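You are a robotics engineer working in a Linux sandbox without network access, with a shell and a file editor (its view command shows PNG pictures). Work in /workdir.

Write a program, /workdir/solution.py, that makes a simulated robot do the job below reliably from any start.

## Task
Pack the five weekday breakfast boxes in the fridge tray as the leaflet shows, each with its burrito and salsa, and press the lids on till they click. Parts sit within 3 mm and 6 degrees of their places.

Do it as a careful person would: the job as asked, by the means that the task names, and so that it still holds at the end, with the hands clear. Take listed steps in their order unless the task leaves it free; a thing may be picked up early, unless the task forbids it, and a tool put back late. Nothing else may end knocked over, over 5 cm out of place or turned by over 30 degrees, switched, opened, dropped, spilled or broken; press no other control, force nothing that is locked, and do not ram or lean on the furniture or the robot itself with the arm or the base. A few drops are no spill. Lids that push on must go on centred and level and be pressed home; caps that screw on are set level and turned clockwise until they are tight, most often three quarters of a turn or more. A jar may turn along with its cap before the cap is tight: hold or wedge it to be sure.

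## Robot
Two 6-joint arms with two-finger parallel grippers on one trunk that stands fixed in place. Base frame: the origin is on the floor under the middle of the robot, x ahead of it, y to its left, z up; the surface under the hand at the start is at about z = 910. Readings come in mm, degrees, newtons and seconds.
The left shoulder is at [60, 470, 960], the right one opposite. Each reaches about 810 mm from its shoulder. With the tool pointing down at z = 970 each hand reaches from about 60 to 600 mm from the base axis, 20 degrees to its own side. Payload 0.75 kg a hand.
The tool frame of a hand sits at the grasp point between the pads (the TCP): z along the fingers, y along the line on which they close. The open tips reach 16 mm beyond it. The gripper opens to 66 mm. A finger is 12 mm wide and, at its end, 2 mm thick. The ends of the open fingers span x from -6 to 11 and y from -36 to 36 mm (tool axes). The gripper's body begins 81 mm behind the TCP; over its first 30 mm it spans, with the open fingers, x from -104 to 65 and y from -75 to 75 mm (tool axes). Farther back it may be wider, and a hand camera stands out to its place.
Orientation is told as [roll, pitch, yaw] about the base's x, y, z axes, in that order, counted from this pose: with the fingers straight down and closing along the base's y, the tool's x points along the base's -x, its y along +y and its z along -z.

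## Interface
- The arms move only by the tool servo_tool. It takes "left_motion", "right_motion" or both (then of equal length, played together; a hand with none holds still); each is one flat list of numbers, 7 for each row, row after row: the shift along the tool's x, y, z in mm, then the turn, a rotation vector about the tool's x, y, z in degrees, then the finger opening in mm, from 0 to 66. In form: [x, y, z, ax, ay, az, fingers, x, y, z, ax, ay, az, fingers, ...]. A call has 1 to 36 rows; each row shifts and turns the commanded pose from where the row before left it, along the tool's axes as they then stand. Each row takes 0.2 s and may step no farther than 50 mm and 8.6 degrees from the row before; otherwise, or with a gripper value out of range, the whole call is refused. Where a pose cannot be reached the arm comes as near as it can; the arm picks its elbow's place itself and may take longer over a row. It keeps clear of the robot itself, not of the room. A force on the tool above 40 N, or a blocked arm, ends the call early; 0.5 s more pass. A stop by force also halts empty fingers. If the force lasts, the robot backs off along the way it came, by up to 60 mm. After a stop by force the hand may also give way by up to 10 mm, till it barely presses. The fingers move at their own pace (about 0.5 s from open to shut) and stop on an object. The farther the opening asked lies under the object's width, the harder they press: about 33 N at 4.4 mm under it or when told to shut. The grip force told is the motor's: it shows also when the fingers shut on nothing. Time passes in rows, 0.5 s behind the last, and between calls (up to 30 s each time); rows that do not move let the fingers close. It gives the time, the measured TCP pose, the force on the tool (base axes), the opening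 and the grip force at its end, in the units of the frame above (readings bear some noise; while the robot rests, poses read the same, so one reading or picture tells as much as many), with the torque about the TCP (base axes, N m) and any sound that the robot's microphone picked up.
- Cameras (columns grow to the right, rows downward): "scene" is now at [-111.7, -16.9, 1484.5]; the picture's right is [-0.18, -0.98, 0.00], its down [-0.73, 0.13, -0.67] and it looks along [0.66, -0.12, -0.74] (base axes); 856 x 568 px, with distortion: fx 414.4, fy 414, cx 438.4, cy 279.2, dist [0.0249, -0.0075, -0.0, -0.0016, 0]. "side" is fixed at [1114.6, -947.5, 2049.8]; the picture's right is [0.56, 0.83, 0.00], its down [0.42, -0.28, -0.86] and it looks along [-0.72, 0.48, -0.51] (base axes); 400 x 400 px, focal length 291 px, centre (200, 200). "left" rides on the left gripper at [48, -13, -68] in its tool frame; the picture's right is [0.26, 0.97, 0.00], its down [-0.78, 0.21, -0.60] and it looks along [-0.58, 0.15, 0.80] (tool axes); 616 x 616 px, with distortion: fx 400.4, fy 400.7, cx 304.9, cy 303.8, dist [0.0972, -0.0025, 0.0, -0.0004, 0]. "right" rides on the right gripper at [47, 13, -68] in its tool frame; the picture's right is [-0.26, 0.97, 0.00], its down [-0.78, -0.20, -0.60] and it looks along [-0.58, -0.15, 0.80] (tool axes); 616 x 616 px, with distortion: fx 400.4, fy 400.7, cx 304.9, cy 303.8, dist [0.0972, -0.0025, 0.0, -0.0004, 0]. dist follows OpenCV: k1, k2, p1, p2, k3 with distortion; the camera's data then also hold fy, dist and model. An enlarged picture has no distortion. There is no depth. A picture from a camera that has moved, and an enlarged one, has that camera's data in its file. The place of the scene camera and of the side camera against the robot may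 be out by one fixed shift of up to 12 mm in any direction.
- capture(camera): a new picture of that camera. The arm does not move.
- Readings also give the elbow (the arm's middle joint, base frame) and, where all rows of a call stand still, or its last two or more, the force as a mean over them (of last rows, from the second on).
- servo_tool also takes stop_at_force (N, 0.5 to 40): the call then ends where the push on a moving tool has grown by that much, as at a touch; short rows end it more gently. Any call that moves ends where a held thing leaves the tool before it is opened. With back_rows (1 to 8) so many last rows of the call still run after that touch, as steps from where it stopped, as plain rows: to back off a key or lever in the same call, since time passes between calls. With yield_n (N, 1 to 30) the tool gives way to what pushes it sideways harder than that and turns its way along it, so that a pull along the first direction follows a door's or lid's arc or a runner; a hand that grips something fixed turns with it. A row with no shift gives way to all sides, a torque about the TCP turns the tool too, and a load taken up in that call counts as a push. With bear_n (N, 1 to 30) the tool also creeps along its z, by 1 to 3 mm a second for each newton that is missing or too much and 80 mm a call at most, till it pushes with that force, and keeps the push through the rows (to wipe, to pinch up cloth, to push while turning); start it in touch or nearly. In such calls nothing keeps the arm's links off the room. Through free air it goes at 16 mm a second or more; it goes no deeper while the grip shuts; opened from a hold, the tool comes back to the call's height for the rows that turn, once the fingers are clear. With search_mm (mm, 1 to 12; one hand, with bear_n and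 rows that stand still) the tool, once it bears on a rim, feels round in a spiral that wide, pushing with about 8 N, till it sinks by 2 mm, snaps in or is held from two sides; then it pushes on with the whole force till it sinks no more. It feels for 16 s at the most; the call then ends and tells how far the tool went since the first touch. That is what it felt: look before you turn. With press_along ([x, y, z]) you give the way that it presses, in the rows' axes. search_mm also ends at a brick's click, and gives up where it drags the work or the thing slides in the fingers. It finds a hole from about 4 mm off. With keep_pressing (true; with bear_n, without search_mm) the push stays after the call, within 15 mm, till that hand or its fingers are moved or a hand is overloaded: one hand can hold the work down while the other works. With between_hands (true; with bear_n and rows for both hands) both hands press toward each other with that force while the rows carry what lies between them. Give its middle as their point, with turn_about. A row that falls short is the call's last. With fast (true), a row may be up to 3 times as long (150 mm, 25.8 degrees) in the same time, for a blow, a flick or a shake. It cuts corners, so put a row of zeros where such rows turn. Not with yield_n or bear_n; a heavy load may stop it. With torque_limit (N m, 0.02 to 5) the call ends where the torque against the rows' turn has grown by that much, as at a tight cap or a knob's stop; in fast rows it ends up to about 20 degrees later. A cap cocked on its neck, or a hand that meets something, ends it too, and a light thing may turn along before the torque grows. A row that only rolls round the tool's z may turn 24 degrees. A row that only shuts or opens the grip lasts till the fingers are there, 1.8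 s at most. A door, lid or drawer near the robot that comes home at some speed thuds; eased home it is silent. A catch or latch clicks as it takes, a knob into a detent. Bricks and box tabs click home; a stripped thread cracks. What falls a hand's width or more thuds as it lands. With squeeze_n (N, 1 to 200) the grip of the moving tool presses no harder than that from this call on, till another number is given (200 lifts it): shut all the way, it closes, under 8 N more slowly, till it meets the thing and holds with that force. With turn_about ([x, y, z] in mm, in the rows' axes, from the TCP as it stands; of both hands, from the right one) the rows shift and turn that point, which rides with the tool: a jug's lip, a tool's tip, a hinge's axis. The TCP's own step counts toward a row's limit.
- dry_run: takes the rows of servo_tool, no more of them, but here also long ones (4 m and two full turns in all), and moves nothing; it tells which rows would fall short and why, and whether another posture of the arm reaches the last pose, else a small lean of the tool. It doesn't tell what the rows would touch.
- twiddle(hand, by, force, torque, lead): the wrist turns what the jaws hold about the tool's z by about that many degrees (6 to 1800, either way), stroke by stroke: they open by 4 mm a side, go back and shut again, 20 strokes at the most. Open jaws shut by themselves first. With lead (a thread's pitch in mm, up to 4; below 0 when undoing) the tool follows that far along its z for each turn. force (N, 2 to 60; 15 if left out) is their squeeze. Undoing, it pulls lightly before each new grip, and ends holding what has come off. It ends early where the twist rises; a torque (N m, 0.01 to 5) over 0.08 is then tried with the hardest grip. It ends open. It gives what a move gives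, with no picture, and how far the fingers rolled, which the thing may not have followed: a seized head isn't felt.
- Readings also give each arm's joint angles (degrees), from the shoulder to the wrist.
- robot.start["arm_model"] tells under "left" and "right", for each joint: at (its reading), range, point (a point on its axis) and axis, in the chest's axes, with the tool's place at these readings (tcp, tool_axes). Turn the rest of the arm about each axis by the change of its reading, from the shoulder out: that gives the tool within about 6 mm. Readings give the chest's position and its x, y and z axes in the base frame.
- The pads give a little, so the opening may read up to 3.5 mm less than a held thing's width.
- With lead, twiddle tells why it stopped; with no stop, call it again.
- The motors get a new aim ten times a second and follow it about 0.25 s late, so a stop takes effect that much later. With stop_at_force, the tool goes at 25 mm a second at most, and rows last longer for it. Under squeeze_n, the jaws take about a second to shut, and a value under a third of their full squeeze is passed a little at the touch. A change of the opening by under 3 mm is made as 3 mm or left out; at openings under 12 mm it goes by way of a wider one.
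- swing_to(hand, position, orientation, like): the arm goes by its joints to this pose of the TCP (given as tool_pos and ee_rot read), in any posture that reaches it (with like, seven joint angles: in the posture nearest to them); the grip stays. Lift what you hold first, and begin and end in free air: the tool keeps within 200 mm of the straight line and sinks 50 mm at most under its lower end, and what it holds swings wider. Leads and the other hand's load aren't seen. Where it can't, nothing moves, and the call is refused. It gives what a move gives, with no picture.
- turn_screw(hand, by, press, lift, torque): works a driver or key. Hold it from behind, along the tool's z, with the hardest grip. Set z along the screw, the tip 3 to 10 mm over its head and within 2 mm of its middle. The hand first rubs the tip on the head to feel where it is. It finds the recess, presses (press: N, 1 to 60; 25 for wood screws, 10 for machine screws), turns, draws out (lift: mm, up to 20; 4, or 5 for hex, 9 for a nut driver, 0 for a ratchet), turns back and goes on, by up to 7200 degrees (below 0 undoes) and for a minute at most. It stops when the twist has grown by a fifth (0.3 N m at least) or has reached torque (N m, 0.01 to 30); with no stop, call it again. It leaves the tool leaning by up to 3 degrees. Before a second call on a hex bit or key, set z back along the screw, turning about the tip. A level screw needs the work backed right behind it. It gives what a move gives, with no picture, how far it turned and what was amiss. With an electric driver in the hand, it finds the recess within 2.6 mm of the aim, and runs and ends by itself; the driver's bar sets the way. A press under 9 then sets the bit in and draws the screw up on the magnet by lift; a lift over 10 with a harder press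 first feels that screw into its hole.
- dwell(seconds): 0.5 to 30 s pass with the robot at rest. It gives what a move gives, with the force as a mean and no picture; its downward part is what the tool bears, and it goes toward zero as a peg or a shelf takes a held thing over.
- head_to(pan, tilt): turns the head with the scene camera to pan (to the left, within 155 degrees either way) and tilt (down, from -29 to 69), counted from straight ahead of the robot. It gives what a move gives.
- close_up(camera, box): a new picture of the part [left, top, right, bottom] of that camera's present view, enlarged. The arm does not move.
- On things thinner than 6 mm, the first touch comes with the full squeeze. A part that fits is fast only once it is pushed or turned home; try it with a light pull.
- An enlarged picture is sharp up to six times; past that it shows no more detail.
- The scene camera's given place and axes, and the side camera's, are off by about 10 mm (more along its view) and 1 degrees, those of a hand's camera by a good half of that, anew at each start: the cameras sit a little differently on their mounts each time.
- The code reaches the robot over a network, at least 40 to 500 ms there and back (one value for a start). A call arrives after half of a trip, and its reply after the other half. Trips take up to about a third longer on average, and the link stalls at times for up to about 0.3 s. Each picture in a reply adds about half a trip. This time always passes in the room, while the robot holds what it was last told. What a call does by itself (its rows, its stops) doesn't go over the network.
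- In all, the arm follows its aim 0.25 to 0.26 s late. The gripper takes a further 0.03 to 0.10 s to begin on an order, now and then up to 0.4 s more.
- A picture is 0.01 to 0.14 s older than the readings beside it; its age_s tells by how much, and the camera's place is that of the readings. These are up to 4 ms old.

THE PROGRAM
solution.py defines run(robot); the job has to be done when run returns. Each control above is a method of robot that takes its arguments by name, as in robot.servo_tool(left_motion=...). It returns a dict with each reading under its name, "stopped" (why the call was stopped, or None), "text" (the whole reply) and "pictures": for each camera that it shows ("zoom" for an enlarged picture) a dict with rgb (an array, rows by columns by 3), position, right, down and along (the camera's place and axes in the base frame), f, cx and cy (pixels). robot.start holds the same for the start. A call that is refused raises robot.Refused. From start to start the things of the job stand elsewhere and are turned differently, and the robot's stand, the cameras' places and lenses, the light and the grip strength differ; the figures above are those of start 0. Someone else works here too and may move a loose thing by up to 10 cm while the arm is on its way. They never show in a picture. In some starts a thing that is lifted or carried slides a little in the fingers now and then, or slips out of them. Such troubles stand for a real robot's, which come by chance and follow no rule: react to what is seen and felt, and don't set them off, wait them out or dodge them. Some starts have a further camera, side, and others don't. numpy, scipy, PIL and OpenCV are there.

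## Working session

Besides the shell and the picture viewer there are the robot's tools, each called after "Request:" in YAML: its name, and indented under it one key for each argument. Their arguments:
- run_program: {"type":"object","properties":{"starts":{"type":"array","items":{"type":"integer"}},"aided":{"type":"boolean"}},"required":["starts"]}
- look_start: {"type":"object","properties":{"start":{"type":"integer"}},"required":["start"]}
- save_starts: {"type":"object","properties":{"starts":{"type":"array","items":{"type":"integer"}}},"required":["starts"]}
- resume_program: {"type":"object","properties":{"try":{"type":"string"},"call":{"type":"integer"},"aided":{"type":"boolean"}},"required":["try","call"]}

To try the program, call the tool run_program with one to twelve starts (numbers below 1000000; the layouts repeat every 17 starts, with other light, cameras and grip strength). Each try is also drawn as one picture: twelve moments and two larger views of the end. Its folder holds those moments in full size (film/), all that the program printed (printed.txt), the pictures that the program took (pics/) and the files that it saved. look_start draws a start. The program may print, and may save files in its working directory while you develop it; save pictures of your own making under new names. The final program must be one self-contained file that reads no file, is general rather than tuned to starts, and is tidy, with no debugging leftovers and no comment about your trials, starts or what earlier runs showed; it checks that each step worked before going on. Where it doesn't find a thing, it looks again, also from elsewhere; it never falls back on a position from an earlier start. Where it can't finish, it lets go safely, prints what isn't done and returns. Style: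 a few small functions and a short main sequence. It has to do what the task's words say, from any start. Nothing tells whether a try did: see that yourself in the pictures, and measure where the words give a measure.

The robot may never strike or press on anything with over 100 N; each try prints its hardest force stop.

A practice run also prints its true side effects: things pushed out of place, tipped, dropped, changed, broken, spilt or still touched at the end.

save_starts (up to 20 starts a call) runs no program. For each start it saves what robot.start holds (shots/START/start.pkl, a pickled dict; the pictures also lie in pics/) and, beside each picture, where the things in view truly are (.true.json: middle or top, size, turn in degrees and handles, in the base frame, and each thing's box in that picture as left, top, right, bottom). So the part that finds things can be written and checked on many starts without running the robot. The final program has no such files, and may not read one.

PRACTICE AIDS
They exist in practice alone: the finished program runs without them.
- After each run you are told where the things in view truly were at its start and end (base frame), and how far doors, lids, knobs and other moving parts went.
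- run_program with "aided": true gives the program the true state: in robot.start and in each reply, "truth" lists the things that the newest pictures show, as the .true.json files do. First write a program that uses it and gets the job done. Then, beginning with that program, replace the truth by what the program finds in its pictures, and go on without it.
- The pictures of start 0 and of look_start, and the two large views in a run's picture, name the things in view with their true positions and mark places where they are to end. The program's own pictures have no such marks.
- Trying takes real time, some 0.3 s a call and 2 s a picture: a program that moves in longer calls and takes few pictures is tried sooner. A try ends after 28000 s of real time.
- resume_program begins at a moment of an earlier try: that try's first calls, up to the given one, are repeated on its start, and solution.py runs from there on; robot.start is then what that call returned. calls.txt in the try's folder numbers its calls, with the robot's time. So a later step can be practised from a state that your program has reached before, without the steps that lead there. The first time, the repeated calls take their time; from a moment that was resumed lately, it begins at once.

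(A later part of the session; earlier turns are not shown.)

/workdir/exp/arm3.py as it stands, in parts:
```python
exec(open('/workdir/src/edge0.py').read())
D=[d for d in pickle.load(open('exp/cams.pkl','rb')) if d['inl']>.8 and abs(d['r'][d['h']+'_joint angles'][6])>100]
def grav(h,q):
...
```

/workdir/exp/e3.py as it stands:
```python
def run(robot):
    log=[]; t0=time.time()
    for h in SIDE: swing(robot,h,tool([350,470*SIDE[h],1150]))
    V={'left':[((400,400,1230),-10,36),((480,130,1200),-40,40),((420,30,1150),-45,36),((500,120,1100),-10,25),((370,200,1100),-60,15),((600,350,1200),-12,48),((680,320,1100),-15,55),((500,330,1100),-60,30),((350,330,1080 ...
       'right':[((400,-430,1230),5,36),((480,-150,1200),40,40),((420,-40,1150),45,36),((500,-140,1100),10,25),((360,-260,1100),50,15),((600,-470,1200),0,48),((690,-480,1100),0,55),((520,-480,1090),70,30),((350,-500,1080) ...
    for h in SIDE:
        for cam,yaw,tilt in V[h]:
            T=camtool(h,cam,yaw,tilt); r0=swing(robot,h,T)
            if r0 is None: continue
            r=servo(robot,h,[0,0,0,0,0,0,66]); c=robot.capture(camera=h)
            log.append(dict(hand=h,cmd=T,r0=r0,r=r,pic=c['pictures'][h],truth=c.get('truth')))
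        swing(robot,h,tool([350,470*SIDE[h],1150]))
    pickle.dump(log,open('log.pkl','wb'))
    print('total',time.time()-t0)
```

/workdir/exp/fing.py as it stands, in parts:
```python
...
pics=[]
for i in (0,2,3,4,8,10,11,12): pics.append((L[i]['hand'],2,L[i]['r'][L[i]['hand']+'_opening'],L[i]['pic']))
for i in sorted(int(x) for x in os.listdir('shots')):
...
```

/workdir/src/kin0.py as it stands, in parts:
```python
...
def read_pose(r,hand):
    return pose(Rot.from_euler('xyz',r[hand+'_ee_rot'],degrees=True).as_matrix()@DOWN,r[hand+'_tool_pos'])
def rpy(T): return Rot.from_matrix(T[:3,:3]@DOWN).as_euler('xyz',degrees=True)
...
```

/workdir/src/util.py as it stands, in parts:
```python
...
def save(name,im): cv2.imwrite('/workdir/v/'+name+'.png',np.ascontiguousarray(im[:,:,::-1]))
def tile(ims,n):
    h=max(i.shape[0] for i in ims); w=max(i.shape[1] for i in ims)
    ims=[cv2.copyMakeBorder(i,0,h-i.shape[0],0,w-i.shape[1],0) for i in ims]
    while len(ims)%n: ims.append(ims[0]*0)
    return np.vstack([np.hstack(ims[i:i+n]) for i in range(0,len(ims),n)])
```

View /workdir/v/leaf.png

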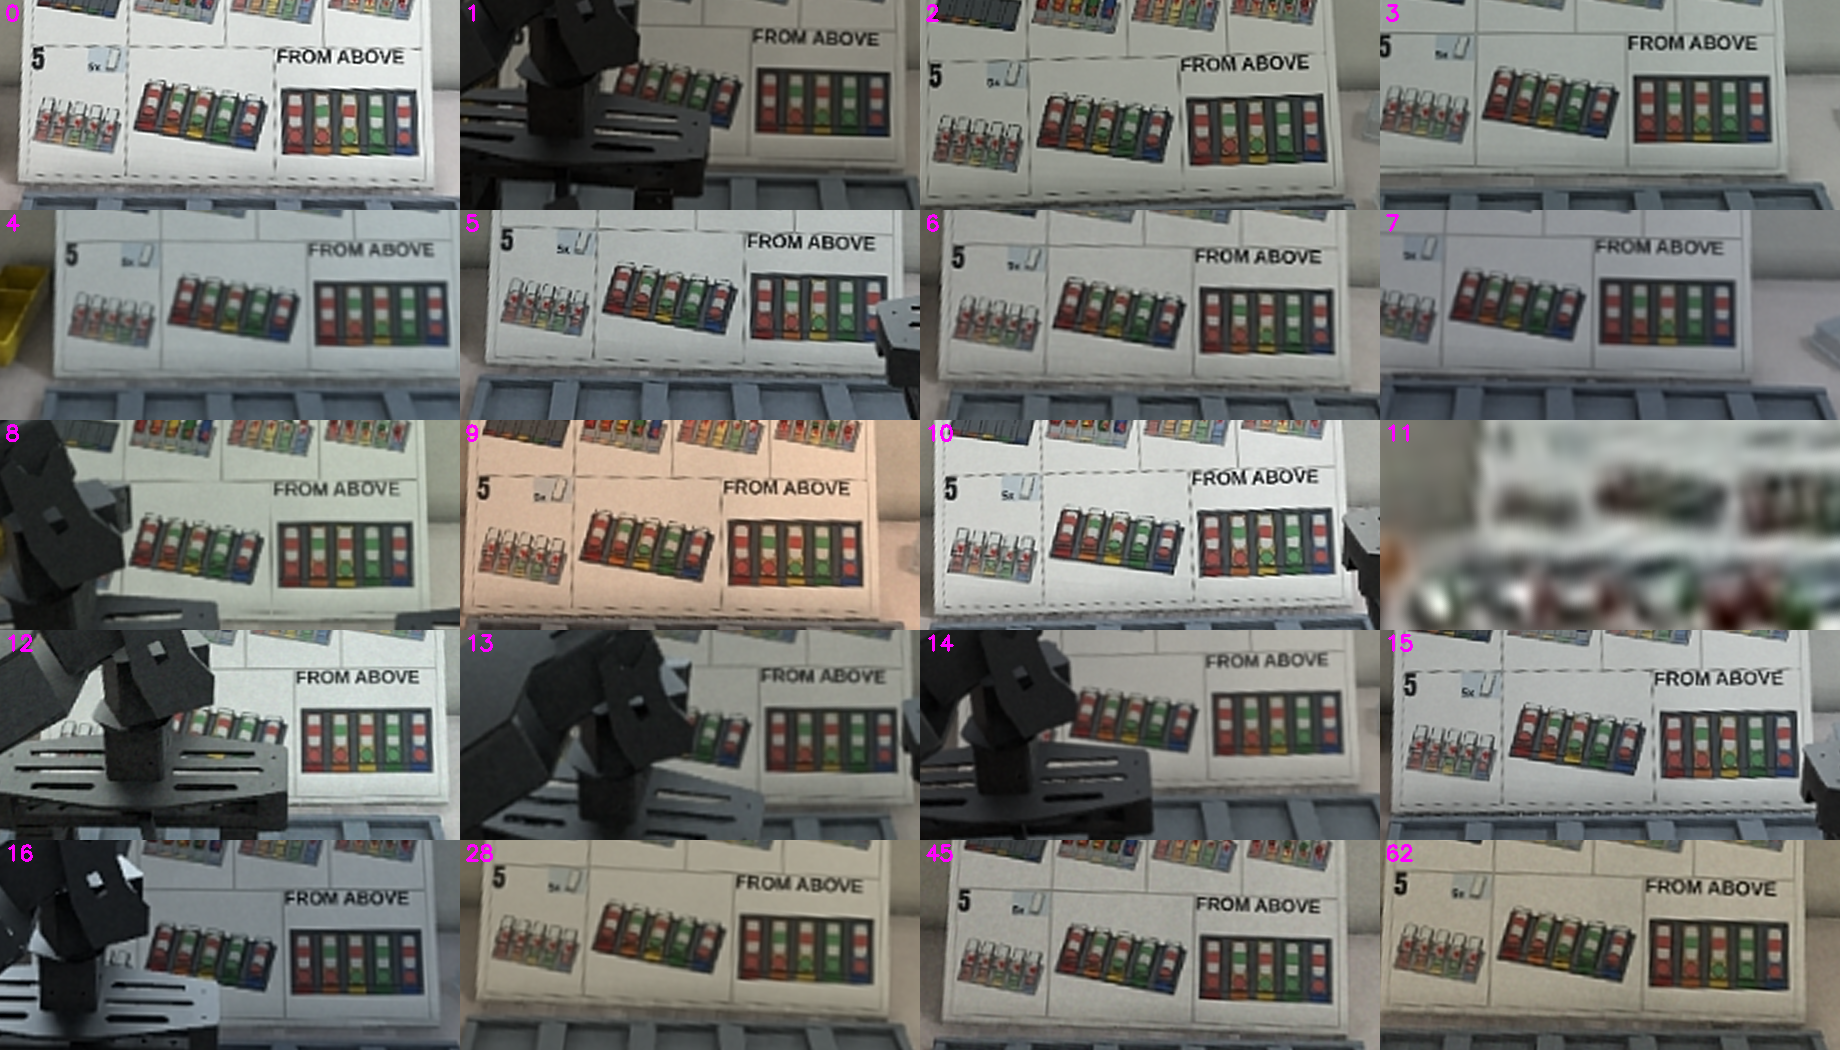

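```bash
cd /workdir
cat > /tmp/a.py <<'E'
exec(open('/workdir/src/edge0.py').read())
L,steps=pickle.load(open('runs/006_start2/log.pkl','rb'))
print(L[29].keys() if isinstance(L[29],dict) else type(L[29]))
def st(im):
    a=im.astype(np.float32); lo,hi=np.percentile(a[a.mean(2)>90],[1,99.5]); return np.clip((a-lo)/(hi-lo)*255,0,255).astype(np.uint8)
save('lid',tile([cv2.resize(st(L[i]['pic']['rgb']),(500,500),interpolation=cv2.INTER_AREA) for i in range(29,37)],4))
E
python3 /tmp/a.py
```

```text
dict_keys(['tag', 'hand', 'r', 'pic', 'truth'])
```

View /workdir/v/lid.png

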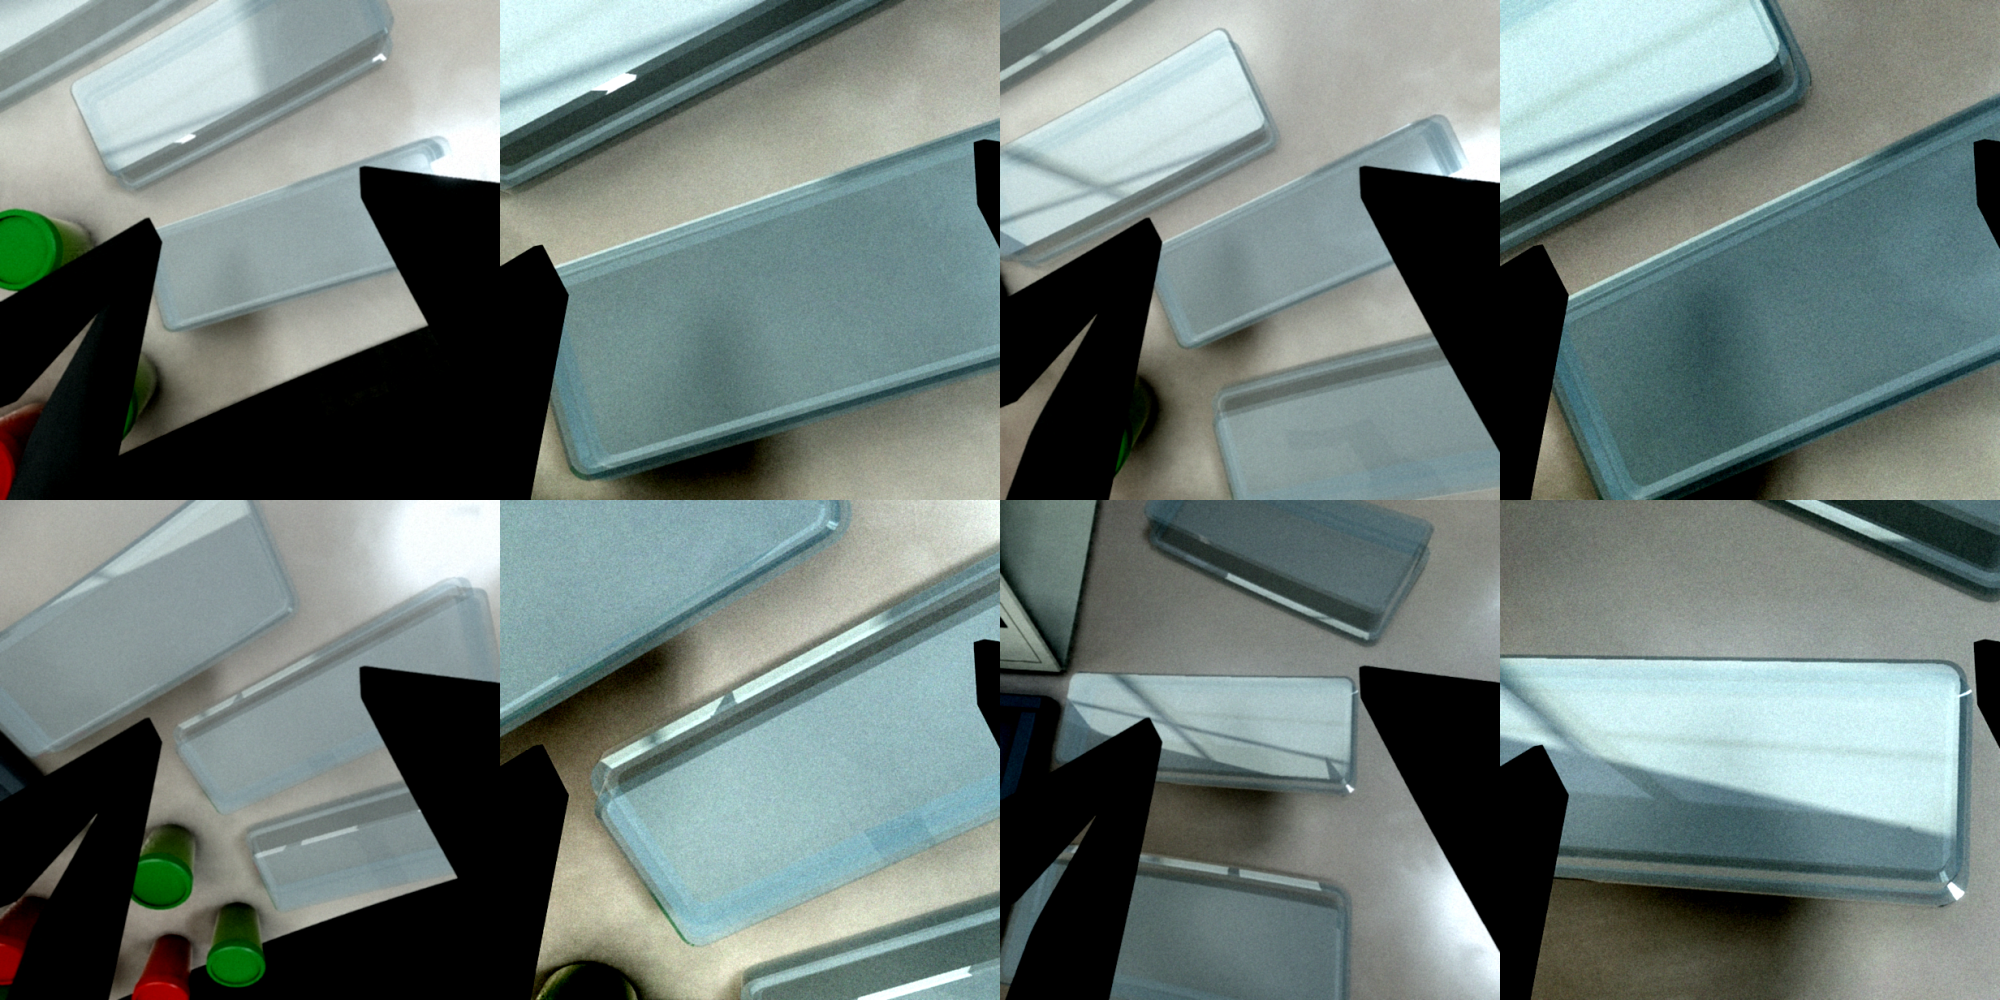

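```bash
cd /workdir; sed -n 1,40p exp/tray.py; python3 - <<'E'
import json,glob
for st in range(17):
    th=[]
    for f in glob.glob(f'/workdir/shots/{st}/pics/*.true.json'):
        tj=json.load(open(f)); th+=tj if isinstance(tj,list) else tj['things']
    seen=set(); out=[]
    for t in th:
        k=(t['name'],tuple(t['centre']))
        if k in seen: continue
        seen.add(k)
        if 'box' in t['name'] or 'tray' in t['name'] or 'lid' in t['name']: out.append((t['name'].split()[-1][:3],int(t['centre'][0]),int(t['centre'][1]),int(t['yaw'])))
    print(st,' '.join('%s(%d,%d,%d)'%o for o in sorted(out)), {t['foot_top_z'][0] for t in th})
E
```

```text
exec(open('/workdir/src/edge0.py').read())
def tedges(m):
    pitch,lw,l0,l1,pw,xf_,xi,xb,xo,yo,z=m; E=[]
    for k in range(5):
        y=(2-k)*pitch; c=COL[k]
        E+=[seg([l0,y-lw,15],[l0,y+lw,15],[1,0,0],c,n=14),seg([l1,y-lw,15],[l1,y+lw,15],[-1,0,0],c,n=14),seg([l0+1,y-lw,15],[l1-1,y-lw,15],[0,1,0],c,n=8),seg([l0+1,y+lw,15],[l1-1,y+lw,15],[0,-1,0],c,n=8)]
        for s in (1,-1): E.append(seg([xi+5,y+s*pw,z],[xb-5,y+s*pw,z],[0,s,0],'bright',n=20))
        E.append(seg([xb,y-pw+3,z],[xb,y+pw-3,z],[1,0,0],'bright',n=10))
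    E.append(seg([xo,-212,z],[xo,212,z],[-1,0,0],'dark',n=50))
    for s in (1,-1): E.append(seg([-100,s*yo,z],[100,s*yo,z],[0,-s,0],'dark',n=25))
    return np.vstack(E)
m=np.array([86,29.1,-101.5,-80.3,30.8,-103.5,-78.5,91.7,100.5,213.9,14.2])
D=[]
for st in (2,3,8):
    L=pickle.load(open(f'runs/005_start{st}/log.pkl','rb'))
    tr=[t for t in pickle.load(open(f'runs/005_start{st}/start.pkl','rb'))['truth'] if t['name']=='fridge tray'][0]
    F=pose(rz(np.radians(tr['yaw']+90)),[*tr['centre'][:2],910])
    X={h:np.median([fmount(h,l['pic']) for l in L if l['hand']==h][:9],0) for h in SIDE}; print(st,X)
    for l in L:
        h=l['hand']; p=l['pic']; M=MT[h]@twist(X[h]); T0=read_pose(l['r'],h)@M
        mask=fmask(p,M,66); E=xf(F,tedges(m))
        # coarse: image shift and roll
        im=cv2.GaussianBlur(p['rgb'].astype(np.float32),(0,0),2); im/=im.mean(2,keepdims=True)+15
        lab=[]
        for k in range(5):
            g=np.array([[x,(2-k)*86+y,15] for x in (-99,-92,-85) for y in np.linspace(-26,26,7)])@F[:3,:3].T+F[:3,3]
            r=np.array([[x,(2-k)*86+y,15] for x,y in [(-92,36),(-92,-36),(-98,40),(-98,-40),(-86,40),(-86,-40),(-74,0),(-74,15),(-74,-15),(-110,0),(-110,15),(-110,-15)]])@F[:3,:3].T+F[:3,3]
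            u=np.clip(im@np.array(HUE[COL[k]],np.float32),0,.6); u[mask]=0; lab.append((proj(p,T0,g),proj(p,T0,r),u))
        best=(-1e9,)
        S=np.stack(np.meshgrid(np.arange(-70,71,2.),np.arange(-70,71,2.)),-1).reshape(-1,1,2)
        for a in np.arange(-8,8.1,1):
            Rr=rz(np.radians(a))[:2,:2]; sc=0
            for g,r,u in lab:
                for pts,w in ((g,1),(r,-1)):
                    q=((pts-305)@Rr.T+305+S).astype(np.float32); sc=sc+w*cv2.remap(u,q[...,0],q[...,1],cv2.INTER_NEAREST).mean(1)
            if sc.max()>best[0]: best=(sc.max(),a,S[sc.argmax(),0])
        T=T0@twist([0,0,0,np.degrees(best[2][1]/430),-np.degrees(best[2][0]/430),-best[1]])
        D.append(dict(st=st,h=h,p=p,M=M,T0=T0,T=T,F=F,mask=mask,r=l['r'],cmd=l['cmd']))
def measure(d,R):
    E=xf(d['F'],tedges(m)); uv,t,n,ok=imgeom(d['p'],d['T'],E); q=np.clip(uv.astype(int),0,615); ok&=~d['mask'][q[:,1],q[:,0]]
0 box(337,303,171) box(434,292,-178) box(520,285,179) box(620,261,177) box(734,276,9) tra(546,-74,-90) {910.0}
1 box(350,386,-13) box(448,406,-179) box(586,380,-19) box(705,444,14) box(774,304,-88) tra(547,26,-90) {910.0}
2 box(317,350,-169) box(421,309,-174) box(516,279,-177) box(632,254,167) box(784,241,-58) tra(548,-85,-89) {910.0}
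3 box(340,380,173) box(430,292,178) box(534,302,169) box(632,294,176) box(767,273,-55) tra(546,-74,-90) {910.0}
4 box(329,309,174) box(423,277,176) box(524,285,-5) box(641,298,176) box(783,203,82) tra(546,-74,-90) {910.0}
5 box(346,304,-171) box(437,292,-180) box(513,313,-179) box(606,292,179) box(773,273,134) tra(544,-57,-90) {910.0}
6 box(345,308,-176) box(429,313,-179) box(571,293,149) box(725,406,7) box(757,251,79) tra(546,-88,-91) {910.0}
7 box(329,329,178) box(420,339,178) box(520,240,16) box(627,337,-176) box(773,282,-129) tra(550,-88,-91) {910.0}
8 box(345,404,178) box(435,405,-178) box(536,424,179) box(622,407,6) box(790,382,29) tra(551,37,-90) {910.0}
9 box(336,303,175) box(438,277,-178) box(518,291,-178) box(599,282,-177) box(728,295,140) tra(558,-86,-90) {910.0}
10 box(350,327,175) box(436,308,-179) box(524,314,-176) box(611,305,176) box(714,256,8) tra(546,-74,-90) {910.0}
11 box(315,307,5) box(423,358,-9) box(518,291,-178) box(603,274,176) box(755,344,-55) lid(331,-496,4) lid(458,-508,0) lid(541,-460,180) lid(627,-410,2) lid(763,-529,44) tra(546,-74,-90) {910.0}
12 box(348,405,179) box(428,398,-177) box(518,384,-178) box(604,435,-177) box(761,362,114) tra(546,40,-89) {910.0}
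13 box(335,415,-173) box(425,392,178) box(560,414,-179) box(655,391,166) box(795,429,13) tra(546,58,-89) {910.0}
14 box(345,325,179) box(429,318,-175) box(522,273,180) box(614,278,177) box(762,264,-70) tra(546,-74,-90) {910.0}
15 box(333,303,-176) box(427,293,174) box(531,279,-179) box(675,255,161) box(812,255,-167) tra(556,-82,-90) {910.0}
16 box(320,402,165) box(416,307,-179) box(523,322,176) box(608,312,177) box(743,245,-121) tra(546,-74,-90) {910.0}
```

```bash
mkdir -p /workdir/p && cd /workdir && cat > p/a_kin.py <<'E'
"""Packs five breakfast boxes into the fridge tray: boxes, burritos, salsas, then the lids.

The hand cameras find every part and, in the same filter, calibrate the arms. A planner picks
grasps and hand-over places within reach, and every move is checked in a picture afterwards.
Lengths are in mm and angles in degrees. A part's frame lies in the middle of its underside,
with x along its length (in a box: toward the burrito's compartment) and z up.
"""
import cv2
import numpy as np
from scipy.spatial.transform import Rotation

# The leaflet, Monday to Friday.
DAYS = ['MON', 'TUE', 'WED', 'THU', 'FRI']
LEAFLET = {'box': ['red', 'orange', 'yellow', 'green', 'blue'],
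           'burrito': ['red', 'green', 'red', 'green', 'red'],
           'cup': ['red', 'red', 'green', 'green', 'red'],
           'lid': ['clear'] * 5}

TABLE = 910.0
SIDE = {'left': 1, 'right': -1}
inv = np.linalg.inv
norm = np.linalg.norm


# ---------------------------------------------------------------- poses and kinematics

def turn(axis, angle):
    """Rotation matrices about axis 0, 1 or 2, for one angle or an array of them."""
    c, s = np.cos(np.radians(angle)), np.sin(np.radians(angle))
    R = np.zeros(np.shape(angle) + (3, 3))
    i, j = (axis + 1) % 3, (axis + 2) % 3
    R[..., axis, axis], R[..., i, i], R[..., j, j], R[..., j, i], R[..., i, j] = 1, c, c, s, -s
    return R


def pose(position, R=np.eye(3)):
    T = np.zeros(np.broadcast_shapes(np.shape(position)[:-1], R.shape[:-2]) + (4, 4))
    T[..., :3, :3], T[..., :3, 3], T[..., 3, 3] = R, position, 1
    return T


def twist(v):
    return pose(v[:3], cv2.Rodrigues(np.radians(v[3:]))[0])


def untwist(T):
    return np.r_[T[:3, 3], Rotation.from_matrix(T[:3, :3]).as_rotvec(degrees=True)]


def apply(T, points):
    return points @ np.swapaxes(T[..., :3, :3], -1, -2) + T[..., None, :3, 3]


def raised(T, height):
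    return pose([0, 0, height]) @ T


def heading(T):
    return np.degrees(np.arctan2(T[1, 0], T[0, 0]))


def wrap(angle, period=360):
    return (angle + period / 2) % period - period / 2


DOWN = np.diag([-1.0, 1.0, -1.0])
FLANGE = turn(1, -90) @ DOWN
UPPER_ARM, FOREARM, HAND = np.array([60.0, 0, 300]), 300.0, 199.7


def shoulder(hand):
    return np.array([60.0, 470 * SIDE[hand], 960])


def chain(hand, q):
    """The tool's pose at joint angles q, with the joints' axes and points on them."""
    s = SIDE[hand]
    links = [(2, -s, 0, np.zeros(3)), (1, 1, 0, UPPER_ARM), (1, 1, -90, [FOREARM, 0, 0]),
             (0, -s, 0, np.zeros(3)), (1, 1, 0, np.zeros(3)), (0, -s, 0, [HAND, 0, 0])]
    R, p, axes, points = np.eye(3), shoulder(hand), [], []
    for angle, (axis, sense, zero, link) in zip(q, links):
        axes.append(sense * R[:, axis])
        points.append(p)
        R = R @ turn(axis, sense * angle + zero)
        p = p + R @ link
    return pose(p, R @ FLANGE), np.array(axes), np.array(points)


def forward(hand, q):
    return chain(hand, q)[0]


def wrist(hand, T):
    return T[..., :3, 3] - HAND * T[..., :3, 2] - shoulder(hand)


def inverse(hand, T):
    """Joint angles (elbow up) for one pose or many; out of reach, the arm is stretched."""
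    s, w, upper = SIDE[hand], wrist(hand, T), norm(UPPER_ARM)
    d = np.minimum(norm(w, axis=-1), upper + FOREARM - 0.01)
    azimuth = np.degrees(np.arctan2(w[..., 1], w[..., 0]))
    rise = np.degrees(np.arctan2(w[..., 2], np.hypot(w[..., 0], w[..., 1])))
    a = np.degrees(np.arccos((upper ** 2 + d ** 2 - FOREARM ** 2) / (2 * upper * d)))
    b = np.degrees(np.arccos((FOREARM ** 2 + d ** 2 - upper ** 2) / (2 * FOREARM * d)))
    lift = np.degrees(np.arctan2(UPPER_ARM[2], UPPER_ARM[0])) - rise - a
    M = np.swapaxes(turn(2, azimuth) @ turn(1, b - rise), -1, -2) @ T[..., :3, :3] @ FLANGE.T
    angles = np.degrees([-s * np.arctan2(M[..., 1, 0], -M[..., 2, 0]), np.arccos(M[..., 0, 0].clip(-1, 1)),
                         -s * np.arctan2(M[..., 0, 1], M[..., 0, 2])])
    return np.stack([-s * azimuth, lift, b - rise + 90 - lift, *angles], -1)


def attitude(yaw, tilt, roll=0):
    """A tool pointing down, its camera toward yaw, and its tip tilted that way too."""
    return turn(2, yaw) @ turn(0, roll) @ turn(1, -np.asarray(tilt)) @ np.diag([1.0, -1, -1])


def joints(reply, hand):
    """The joint readings, averaged with those that the tool's reading implies."""
    q = np.delete(reply[hand + '_joint angles'], 2)
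    R = Rotation.from_euler('xyz', reply[hand + '_ee_rot'], degrees=True).as_matrix() @ DOWN
    return q + wrap(inverse(hand, pose(reply[hand + '_tool_pos'], R)) - q).clip(-0.1, 0.1) / 2


E
cat > p/b_model.py <<'E'
# ---------------------------------------------------------------- the parts and their edges

# Weights of red, green and blue that make a part stand out from its surroundings.
HUES = {'red': (1, -.5, -.5), 'orange': (1, -.1, -.9), 'yellow': (.55, .45, -1), 'green': (-.7, 1.4, -.7),
        'blue': (-.8, -.2, 1), 'clear': (-4, 0, 4), 'bright': (1, 1, 1), 'dark': (-.3, -.3, -.3)}
# Half length, half width and height.
SIZE = {'tray': (103, 215, 15), 'box': (83, 29, 32), 'burrito': (51, 21, 42), 'cup': (21.5, 21.5, 40),
        'lid': (86.5, 32.5, 28)}
# Outlines: a core's half length and width, and how far the wall stands out from it at each height.
OUTLINE = {'box': ((77, 23), [(4, 0), (6, 31.5)]),
           'cup': ((0, 0), [(21.5, 35), (21.5, 39.5)]),
           'lid': ((77, 23), [(9.5, 0), (9.5, 8), (7, 26)])}
PITCH, DIVIDER, BAND = 86.0, -29.0, 20.0


def line(start, end, inward, hue, count):
    """Edge samples: rows of point, direction, the side where the hue is stronger, and the hue."""
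    start, end = np.array(start, float), np.array(end, float)
    points = start + (np.arange(count)[:, None] + .5) / count * (end - start)
    return np.hstack([points, np.tile([*(end - start), *inward, *HUES[hue]], (count, 1))])


def finger_edges(opening):
    edges = []
    for s in (1, -1):
        a, b, c, d, e = [(x, s * (opening / 2 + y), z) for x, y, z in [
            (7.4, -.17, 16.2), (-2.3, -.17, 16.2), (7.4, 2.3, 16.2), (13.8, 15.5, -15), (-22.5, 5.5, -40)]]
        edges += [line(a, b, (0, s, 0), 'dark', 6), line(c, d, (-1, 0, 0), 'dark', 16),
                  line(b, e, (0, s, 0), 'dark', 20)]
    return np.vstack(edges)


def tray_edges():
    edges = [line((100.2, -212, 14.2), (100.2, 212, 14.2), (-1, 0, 0), 'dark', 40)]
    for s in (1, -1):
        edges.append(line((-100, s * 214.15, 14.2), (100, s * 214.15, 14.2), (0, -s, 0), 'dark', 20))
    for day, hue in enumerate(LEAFLET['box']):
        y = (2 - day) * PITCH
        edges.append(line((91.65, y - 28, 14.2), (91.65, y + 28, 14.2), (1, 0, 0), 'bright', 8))
        for s, x in ((1, -101.5), (-1, -80.3)):
            edges += [line((x, y - 27, 15), (x, y + 27, 15), (s, 0, 0), hue, 12),
                      line((-99, y + s * 29.08, 15), (-83, y + s * 29.08, 15), (0, -s, 0), hue, 6),
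                      line((-73, y + s * 30.87, 14.2), (87, y + s * 30.87, 14.2), (0, s, 0), 'bright', 16)]
    return np.vstack(edges)


def outline_edges(kind, hue, eye):
    """The silhouette of a box, cup or lid, as seen from the point eye of its own frame."""
    (length, width), profile = OUTLINE[kind]
    if length:
        sides = [(x, s * width, 0, s) for s in (1, -1) for x in np.linspace(-length, length, 32)]
        ends = [(s * length, y, s, 0) for s in (1, -1) for y in np.linspace(-width, width, 16)]
        core, out = np.hsplit(np.array(sides + ends), 2)
    else:
        out = turn(2, np.arange(0, 360, 7.5))[:, :2, 0]
        core = 0 * out
    offset, height = np.array(profile).T
    spread = (((core - eye[:2]) * out).sum(1)[:, None] + offset) / np.maximum(eye[2] - height, 1)
    ring, zero = spread.argmax(1), 0 * out[:, 0]
    return np.c_[core + offset[ring, None] * out, height[ring], out[:, 1], -out[:, 0], zero, -out, zero,
                 np.tile(HUES[hue], (len(out), 1))]


def band_edges(hue, eye):
    """The outline of the tape round a burrito."""
    radius = SIZE['burrito'][1]
    facing = np.arctan2(eye[1], eye[2] - radius)
    grazing = np.arccos(radius / max(np.hypot(eye[1], eye[2] - radius), radius + 1))
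    edges = []
    for s in (1, -1):
        y, z = radius * np.sin(facing + s * grazing), radius * np.cos(facing + s * grazing)
        edges.append(line((2 - BAND, y, radius + z), (BAND - 2, y, radius + z), (0, -y, -z), hue, 14))
        for a in facing + np.linspace(-.7, .7, 14) * grazing:
            y, z = radius * np.sin(a), radius * np.cos(a)
            edges.append([s * BAND, y, radius + z, 0, z, -y, -s, 0, 0, *HUES[hue]])
    return np.vstack(edges)


def divider_edges(x):
    return np.vstack([line((x + s, -22, 30), (x + s, 22, 30), (-s, 0, 0), 'bright', 10) for s in (1.1, -1.1)])


def part_edges(kind, hue, eye):
    if kind == 'tray':
        return tray_edges()
    if kind == 'burrito':
        return band_edges(hue, eye)
    edges = outline_edges(kind, hue, eye)
    return np.vstack([edges, divider_edges(DIVIDER)]) if kind == 'box' else edges


E
cat > p/c_view.py <<'E'
# ---------------------------------------------------------------- measuring in a picture

def sample(image, uv, method=cv2.INTER_LINEAR):
    uv = uv.astype(np.float32)
    return cv2.remap(image, uv[..., 0], uv[..., 1], method)


class View:
    """A picture from a hand camera, with the arm's readings beside it."""

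    def __init__(self, reply, hand):
        self.lens = reply['pictures'][hand]
        self.hand, self.q, self.opening = hand, joints(reply, hand), reply[hand + '_opening']
        self.rgb = cv2.GaussianBlur(self.lens['rgb'].astype(np.float32), (0, 0), 0.7)
        self.free = np.pad(np.ones(np.subtract(self.rgb.shape[:2], 12), np.uint8), 6)
        self.slopes = {}

    def project(self, points):
        """Pixels of points in the camera's frame; those beside or behind it land far outside."""
        lens, (k1, k2, p1, p2, k3) = self.lens, self.lens['dist']
        depth = np.maximum(points[..., 2], norm(points[..., :2], axis=-1) / 3 + 1e-6)
        x, y = points[..., 0] / depth, points[..., 1] / depth
        r = np.minimum(x * x + y * y, 1.5)
        radial = 1 + r * (k1 + r * (k2 + r * k3))
        return np.stack([lens['f'] * (x * radial + 2 * p1 * x * y + p2 * (r + 2 * x * x)) + lens['cx'],
                         lens['fy'] * (y * radial + 2 * p2 * x * y + p1 * (r + 2 * y * y)) + lens['cy']], -1)

    def hide(self, mask, points, margin):
        """Clears the convex hull of points in the camera's frame from a mask."""
        hull = cv2.convexHull(self.project(points).round().astype(np.int32))
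        cv2.fillConvexPoly(mask, hull, 0)
        cv2.polylines(mask, [hull], True, 0, 2 * margin + 1)

    def hide_fingers(self, tool):
        corners = np.array([(7.4, -.2, 16.2), (-2.3, -.2, 16.2), (7.4, 2.3, 16.2), (18, 24, -35),
                            (-22.5, 5.5, -40), (-36, 7, -70), (-20, 30, -60)])
        for s in (1, -1):
            self.hide(self.free, apply(tool, (corners + [0, self.opening / 2, 0]) * [1, s, 1]), 7)
        self.slopes = {}

    def slope(self, blur):
        """The colour gradients along columns and rows, relative to the brightness."""
        if blur not in self.slopes:
            weight = cv2.GaussianBlur(self.free.astype(np.float32), (0, 0), blur)[..., None] + 1e-6
            smooth = cv2.GaussianBlur(self.rgb * self.free[..., None], (0, 0), blur) / weight
            scale = blur / 8 * self.free[..., None] / (smooth.mean(2, keepdims=True) + 15)
            self.slopes[blur] = [cv2.Sobel(smooth, -1, *order) * scale for order in ((1, 0), (0, 1))]
        return self.slopes[blur]

    def trace(self, edges, T):
        """Where edge samples lie in the picture, their outward normals, and how a twist moves them."""
        points = edges[:, :3]
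        steps = [edges[:, 3:6] / norm(edges[:, 3:6], axis=1)[:, None], edges[:, 6:9]]
        steps += [0 * points + e for e in np.eye(3)] + [np.radians(np.cross(e, points)) for e in np.eye(3)]
        uv = self.project(apply(T, points))
        moves = (self.project(apply(T, points + 0.01 * np.array(steps))) - uv) / 0.01
        normal = moves[0][:, ::-1] * [1, -1] / (norm(moves[0], axis=1)[:, None] + 1e-9)
        normal *= -np.sign((normal * moves[1]).sum(1))[:, None]
        return uv, normal, moves[2:].transpose(1, 2, 0)

    def shows(self, uv):
        return sample(self.free, uv[None], cv2.INTER_NEAREST)[0] > 0

    def contrast(self, uv, normal, hues, reach):
        """How much each hue falls off outward, at each pixel within reach along the normals."""
        across = uv[:, None] + np.arange(-reach - 1, reach + 2)[:, None] * normal[:, None]
        along = normal[:, None, ::-1] * [1, -1]
        strip = sum(sample(self.rgb, across + k * along) for k in (-5, -3, -1, 1, 3, 5)) / 6
        level = (strip * hues[:, None]).sum(2)
        return (level[:, :-2] - level[:, 2:]) / (strip.mean((1, 2))[:, None] + 15)

    def nearest_edges(self, uv, normal, hues, reach):
        """The shift along each normal to the likeliest edge; NaN where there is none."""
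        c = self.contrast(uv, normal, hues, reach)
        left, middle, right = c[:, :-2], c[:, 1:-1], c[:, 2:]
        shifts = np.arange(1 - reach, reach)
        merit = middle * ((middle >= left) & (middle > right) & (middle > .05)) * np.exp(-(shifts / reach) ** 2)
        at = np.arange(len(c)), merit.argmax(1)
        fine = (left[at] - right[at]) / np.minimum(left[at] - 2 * middle[at] + right[at], -1e-6) / 2
        shift = shifts[at[1]] + fine.clip(-.5, .5)
        return np.where((merit[at] > 0) & self.shows(uv + shift[:, None] * normal), shift, np.nan)


def search_edges(view, edges, T, spread):
    """The twist, drawn from the covariance spread, that lays the edges best on the picture."""
    uv, normal, motion = view.trace(edges, T)
    near = np.flatnonzero((abs(uv - 308) < 340).all(1))
    near = near[::len(near) // 100 + 1]
    best, root = np.zeros(6), np.linalg.cholesky(spread)
    if len(near) == 0:
        return best
    uv, normal, motion, hues = uv[near], normal[near], motion[near], edges[near, 9:]
    pixels = np.median(norm(motion @ root, axis=(1, 2)))
    for blur, scale in ((5, 1.4), (3, .45), (2, .15)):
        if pixels * scale < blur / 2:
            continue
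        draws = best + scale * np.random.default_rng(0).normal(size=(3000, 6)) @ root.T
        draws[0] = best
        at = uv + np.einsum('nij,dj->dni', motion, draws, optimize=True)
        fall = -sum(np.einsum('dnc,nc->dn', sample(slope, at, cv2.INTER_NEAREST), hues * normal[:, [i]])
                    for i, slope in enumerate(view.slope(blur)))
        score = fall.clip(0, .12).mean(1) - 3e-4 * (np.linalg.solve(root, draws.T) ** 2).sum(0)
        best = draws[score.argmax()]
    return best


class Fit:
    """A pose fitted to a picture: T in the camera's frame, and how well the picture supports it."""

    def __init__(self, view, model, T, spread):
        """model(T) gives the edges that can be seen at a pose; spread is the covariance about T."""
        prior, stiffness = T, np.pad(inv(spread), (0, 1)) + np.diag([0] * 6 + [4])
        self.T, self.seen, self.match = T @ twist(search_edges(view, model(T), T, spread)), 0, 0
        for reach in (8, 5, 4):
            edges = model(self.T)
            uv, normal, motion = view.trace(edges, self.T)
            keep = view.shows(uv)
            self.seen = keep.sum()
            if self.seen < 10:
                self.match = 0
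                return
            shift = view.nearest_edges(uv[keep], normal[keep], edges[keep, 9:], reach)
            found, shift = np.isfinite(shift), np.nan_to_num(shift)
            # The last column lets all edges swell or shrink a little, as blur makes them do.
            A = np.c_[np.einsum('ni,nij->nj', normal[keep], motion[keep]), np.ones(self.seen)]
            offset, step = np.r_[untwist(inv(prior) @ self.T), 0], np.zeros(7)
            for scale in (reach / 2, reach / 4, reach / 4, reach / 5):
                weight = 2 * found / (1 + ((shift - A @ step) / scale) ** 2) ** 2
                step = np.linalg.solve(A.T * weight @ A + stiffness, A.T * weight @ shift - stiffness @ offset)
            self.T = self.T @ twist(step[:6])
        residual = shift - A @ step
        self.edges, self.good = edges[keep], found & (abs(residual) < 1.5)
        self.match, self.share = self.good.mean(), self.seen / len(edges)
        H = A.T * weight @ A
        self.information = H[:6, :6] - np.outer(H[:6, 6], H[6, :6]) / (H[6, 6] + 4)
        self.pull = A[:, :6].T * weight @ residual


E
cat > p/d_world.py <<'E'
# ---------------------------------------------------------------- what is known of arms and parts

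MOUNT = {hand: pose([47.5, -12.6 * s, -67.9], Rotation.from_matrix(
    [[.2558 * s, -.776, -.5766], [.9667, .2053 * s, .1527 * s], [0, -.5965, .8026]]).as_matrix())
    for hand, s in SIDE.items()}
# Standard deviations: an arm's joint offsets, its camera's mount, and a passing error of its tool.
ARM_DOUBT = np.array([1.2, .8, .8, 3, 2, 2] + [4, 4, 4, .4, .4, .4] + [.7, .7, .7, .2, .2, .2])
MODEL_DOUBT = np.array([.2, .2, .5, .25, .25, .1])


def resting(shift, yaw):
    """The doubt about a part that stands on something."""
    return np.array([shift, shift, .3, .2, .2, yaw])


class Part:
    def __init__(self, kind, hue, index):
        self.kind, self.hue, self.index = kind, hue, index
        self.base = None      # its pose when last set: in the room, or in the tool of the hand that holds it
        self.hand = None
        self.day = None       # the day whose place it fills

    def __str__(self):
        return f'{self.hue} {self.kind}'


class World:
    """A Kalman filter over the errors of both arms and the poses of all parts."""

    def __init__(self):
        names = [('tray', 'grey')] + [(kind, hue) for kind, hues in LEAFLET.items() for hue in hues]
        self.parts = [Part(kind, hue, 36 + 6 * i + np.arange(6)) for i, (kind, hue) in enumerate(names)]
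        self.tray = self.parts[0]
        self.arm = {'left': np.arange(18), 'right': np.arange(18, 36)}
        self.x = np.zeros(36 + 6 * len(names))
        self.P = np.diag(np.r_[ARM_DOUBT, ARM_DOUBT, np.ones(6 * len(names))] ** 2)
        self.last_q = {hand: np.zeros(6) for hand in SIDE}

    def known(self):
        return [part for part in self.parts if part.base is not None]

    def put(self, part, T, doubt, hand=None):
        part.base, part.hand = T, hand
        self.x[part.index] = self.P[part.index] = self.P[:, part.index] = 0
        self.P[part.index, part.index] = np.square(doubt)

    def pose(self, part):
        return part.base @ twist(self.x[part.index])

    def tool(self, hand, q):
        """Where the tool truly is when the joints read q."""
        error = self.x[self.arm[hand]]
        return forward(hand, q + error[:6]) @ twist(error[12:])

    def aim(self, hand, T):
        """What the joints read when the tool truly is at T."""
        error = self.x[self.arm[hand]]
        return inverse(hand, T @ inv(twist(error[12:]))) - error[:6]

    def mount(self, hand):
        return MOUNT[hand] @ twist(self.x[self.arm[hand][6:12]])

    def camera(self, view):
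        return self.tool(view.hand, view.q) @ self.mount(view.hand)

    def relative(self, view, part):
        """The pose of a part (None: the tool) in the camera's frame."""
        if part is None:
            return inv(self.mount(view.hand))
        return inv(self.mount(view.hand) if part.hand else self.camera(view)) @ self.pose(part)

    def jacobian(self, view, part):
        back, J = inv(self.relative(view, part)), np.zeros((6, len(self.x)))
        for i in np.r_[self.arm[view.hand], part.index if part else []].astype(int):
            self.x[i] += 1e-3
            D = back @ self.relative(view, part) * 1e3
            self.x[i] -= 1e-3
            J[:, i] = *D[:3, 3], *np.degrees([D[2, 1], D[0, 2], D[1, 0]])
        return J

    def arrive(self, view):
        """Lets the tool's passing error fade with the way that the arm has come."""
        passing = self.arm[view.hand][12:]
        keep = np.exp(-norm(view.q - self.last_q[view.hand]) / 40)
        self.x[passing] *= keep
        self.P[passing] *= keep
        self.P[:, passing] *= keep
        self.P[passing, passing] += (1 - keep ** 2) * ARM_DOUBT[12:] ** 2
        self.last_q[view.hand] = view.q

    def unhidden(self, view, part, edges, T):
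        """Leaves out the edges that other parts hide."""
        points, keep = apply(T, edges[:, :3]), np.ones(len(edges), bool)
        for other in self.known():
            if other in (part, self.tray) or other.hand not in (None, view.hand):
                continue
            back = inv(self.relative(view, other))
            eye, ends = back[:3, 3], apply(back, points)
            high = np.add(SIZE[other.kind], [1, 1, 0])
            bounds = (np.array([high * [-1, -1, 0], high])[:, None] - eye) / (ends - eye + 1e-9)
            enter, leave = bounds.min(0).max(1), bounds.max(0).min(1)
            keep &= (enter > leave) | (enter > 1) | (leave < 0)
        return edges[keep]

    def fit(self, view, part):
        def model(T):
            if part is None:
                return finger_edges(view.opening)
            return self.unhidden(view, part, part_edges(part.kind, part.hue, inv(T)[:3, 3]), T)
        J = self.jacobian(view, part)
        return Fit(view, model, self.relative(view, part), J @ self.P @ J.T + np.diag(MODEL_DOUBT ** 2))

    def absorb(self, view, part, fit):
        soften = inv(np.eye(6) + fit.information * MODEL_DOUBT ** 2)
        information, start = soften @ fit.information, self.x.copy()
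        for _ in range(2):
            J = self.jacobian(view, part)
            surprise = untwist(inv(self.relative(view, part)) @ fit.T) + J @ (self.x - start)
            gain = self.P @ J.T @ inv(np.eye(6) + information @ J @ self.P @ J.T)
            self.x = start + gain @ (information @ surprise + soften @ fit.pull)
        self.P = self.P - gain @ information @ J @ self.P
        self.P = (self.P + self.P.T) / 2


E
cat > exp/base.py <<'E'
import glob,pickle,time,sys,json
for f in sorted(glob.glob('/workdir/p/[a-y]_*.py')): exec(compile(open(f).read(),f,'exec'))
np.set_printoptions(precision=2,suppress=True,linewidth=200)
def save(name,im): cv2.imwrite('/workdir/v/'+name+'.png',np.ascontiguousarray(im[:,:,::-1]))
def tile(ims,n):
    h=max(i.shape[0] for i in ims); w=max(i.shape[1] for i in ims)
    ims=[cv2.copyMakeBorder(i,0,h-i.shape[0],0,w-i.shape[1],0) for i in ims]
    while len(ims)%n: ims.append(ims[0]*0)
    return np.vstack([np.hstack(ims[i:i+n]) for i in range(0,len(ims),n)])
def small(im,s): return cv2.resize(im,(s,s),interpolation=cv2.INTER_AREA)
def dots(im,uv,col,r=1.3):
    for u in uv:
        if abs(u).max()<2000: cv2.circle(im,(int(round(u[0]*8)),int(round(u[1]*8))),int(r*8),col,-1,cv2.LINE_AA,3)
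def drawfit(im,view,fit,r=1.3):
    if not hasattr(fit,'good'): return
    uv=view.project(apply(fit.T,fit.edges[:,:3])); dots(im,uv[fit.good],(0,255,255),r); dots(im,uv[~fit.good],(255,0,255),r)
def views007(st):
    L=pickle.load(open(f'/workdir/runs/007_start{st}/log.pkl','rb'))
    return [View({**d['r'],'pictures':{d['hand']:d['pic']}},d['hand']) for d in L],L
E
cat > exp/t4.py <<'E'
exec(open('/workdir/exp/base.py').read())
for st in (0,1,4,9,12,16):
    V,L=views007(st); W=World(); out={'left':[],'right':[]}; t=time.time()
    for v in V:
        f=W.fit(v,None); out[v.hand].append(np.r_[untwist(inv(MOUNT[v.hand])@inv(f.T)),f.match])
    for h in SIDE:
        a=np.array(out[h]); print(st,h,np.median(a,0),'dev',abs(a-np.median(a,0))[:,:3].max(1),'m',a[:,6])
    print(time.time()-t)
E
python3 exp/t4.py
```

```text
0 left [ 2.79  2.44 -7.85 -0.28 -0.16 -0.17  0.93] dev [0.07 0.06 0.03 0.1  0.03 0.05 0.08 0.08 0.  ] m [0.87 0.94 1.   0.7  1.   0.93 0.79 0.68 0.98]
0 right [-2.68 -1.3   1.35 -0.2   0.26  0.18  0.98] dev [0.02 0.04 0.03 0.1  0.05 0.01 0.02 0.05 0.03 0.01] m [0.97 0.94 0.95 0.8  0.99 1.   1.   0.84 1.   1.  ]
5.835307836532593
1 left [-3.27  4.83 -2.85 -0.49  0.7   0.42  0.88] dev [0.19 0.04 0.05 0.07 0.16 0.03 0.09 0.61 0.08] m [0.77 0.96 1.   0.76 0.83 1.   0.88 0.63 1.  ]
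1 right [ 3.97  4.84 -6.53 -0.57  0.5  -0.34  0.98] dev [0.08 0.12 0.03 0.06 0.03 0.02 0.01 0.02 0.01 0.02] m [0.95 0.93 0.96 0.75 1.   1.   1.   0.82 1.   1.  ]
6.0894317626953125
4 left [-4.32  3.14  2.25  0.05  0.36  0.39  0.91] dev [0.06 0.06 0.05 0.05 0.06 0.05 0.03 2.03 0.05] m [0.91 0.9  0.98 0.74 0.98 0.95 0.73 0.59 0.99]
4 right [ 2.2  -0.16  7.65  0.4   0.19 -0.13  0.97] dev [0.04 0.02 0.1  7.41 0.06 0.04 0.02 0.66 0.04 0.03] m [0.95 0.93 0.92 0.55 0.99 1.   1.   0.75 1.   1.  ]
4.661956310272217
9 left [-0.11 -3.79  1.27 -0.24  0.59 -0.24  0.91] dev [0.03 0.04 0.04 0.16 0.05 0.03 0.12 0.11 0.05] m [0.91 0.9  0.99 0.81 0.91 0.96 0.75 0.75 0.99]
9 right [ 2.82  0.22 -3.41 -0.11 -0.84  0.11  0.98] dev [0.09 0.06 0.01 0.06 0.02 0.01 0.05 0.94 0.06 0.05] m [0.96 0.95 0.94 0.87 0.99 1.   1.   0.83 1.   1.  ]
5.028918981552124
12 left [ 1.28  6.96 -6.86 -0.1   0.05 -0.09  0.9 ] dev [0.07 0.06 0.05 0.09 0.06 0.03 0.06 2.6  0.08] m [0.86 0.9  0.96 0.77 0.98 0.92 0.9  0.46 0.96]
12 right [ 4.69  4.11  0.68 -0.53 -0.31  0.41  0.99] dev [0.09 0.09 0.08 0.11 0.02 0.07 0.06 0.07 0.06 0.06] m [0.96 0.84 0.98 0.76 1.   1.   1.   0.78 1.   1.  ]
3.7615175247192383
16 left [-6.48  2.84 -6.08  0.42  0.43 -0.34  0.86] dev [0.14 0.08 0.02 0.29 0.08 0.04 0.17 3.47 0.07] m [0.75 0.86 1.   0.63 0.95 0.99 0.63 0.5  0.98]
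16 right [ 1.85  0.6   0.2  -0.15  0.74  0.02  0.96] dev [0.01 0.11 0.04 0.26 0.03 0.03 0.01 0.38 0.03 0.  ] m [0.87 0.92 0.94 0.76 0.99 1.   1.   0.76 1.   1.  ]
4.946096658706665
```

```bash
cd /workdir; cat > /tmp/a.py <<'E'
exec(open('/workdir/exp/base.py').read())
# hue histograms of saturated pixels per camera, over start pictures and survey pictures
import matplotlib; matplotlib.use('Agg')
E
python3 /tmp/a.py 2>&1 | tail -1; cat > /tmp/a.py <<'E'
exec(open('/workdir/exp/base.py').read())
rows=[]
def hist(ims,name):
    H=np.zeros((40,360))
    for im in ims:
        hsv=cv2.cvtColor(cv2.GaussianBlur(im.astype(np.float32),(0,0),1.5)/255,cv2.COLOR_RGB2HSV); m=hsv[...,2]>.15
        H+=np.histogram2d(hsv[...,1][m],(hsv[...,0][m]+40)%360,(40,360),((0,1),(0,360)))[0]
    im=cv2.applyColorMap((np.clip(np.log1p(H)/9,0,1)*255).astype(np.uint8)[::-1],cv2.COLORMAP_TURBO)[:,:,::-1]
    im=cv2.resize(im[:,:300],(900,80),interpolation=cv2.INTER_NEAREST).copy()
    for h in range(-20,260,20): cv2.putText(im,str(h),((h+40)*3-8,8),0,.3,(255,255,255),1); cv2.line(im,((h+40)*3,9),((h+40)*3,13),(255,255,255))
    cv2.putText(im,name,(0,40),0,.5,(255,255,255),1); rows.append(im)
for st in (0,1,4,9,12,16):
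    V,L=views007(st)
    for h in SIDE: hist([v.lens['rgb'] for v in V if v.hand==h],f'{st}{h[0]}')
for st in range(17,34):
    S=pickle.load(open(f'shots/{st}/start.pkl','rb')); hist([S['pictures']['left']['rgb']],f'{st}l')
save('h',tile(rows,2))
E
python3 /tmp/a.py
```

```text
ModuleNotFoundError: No module named 'matplotlib'
```

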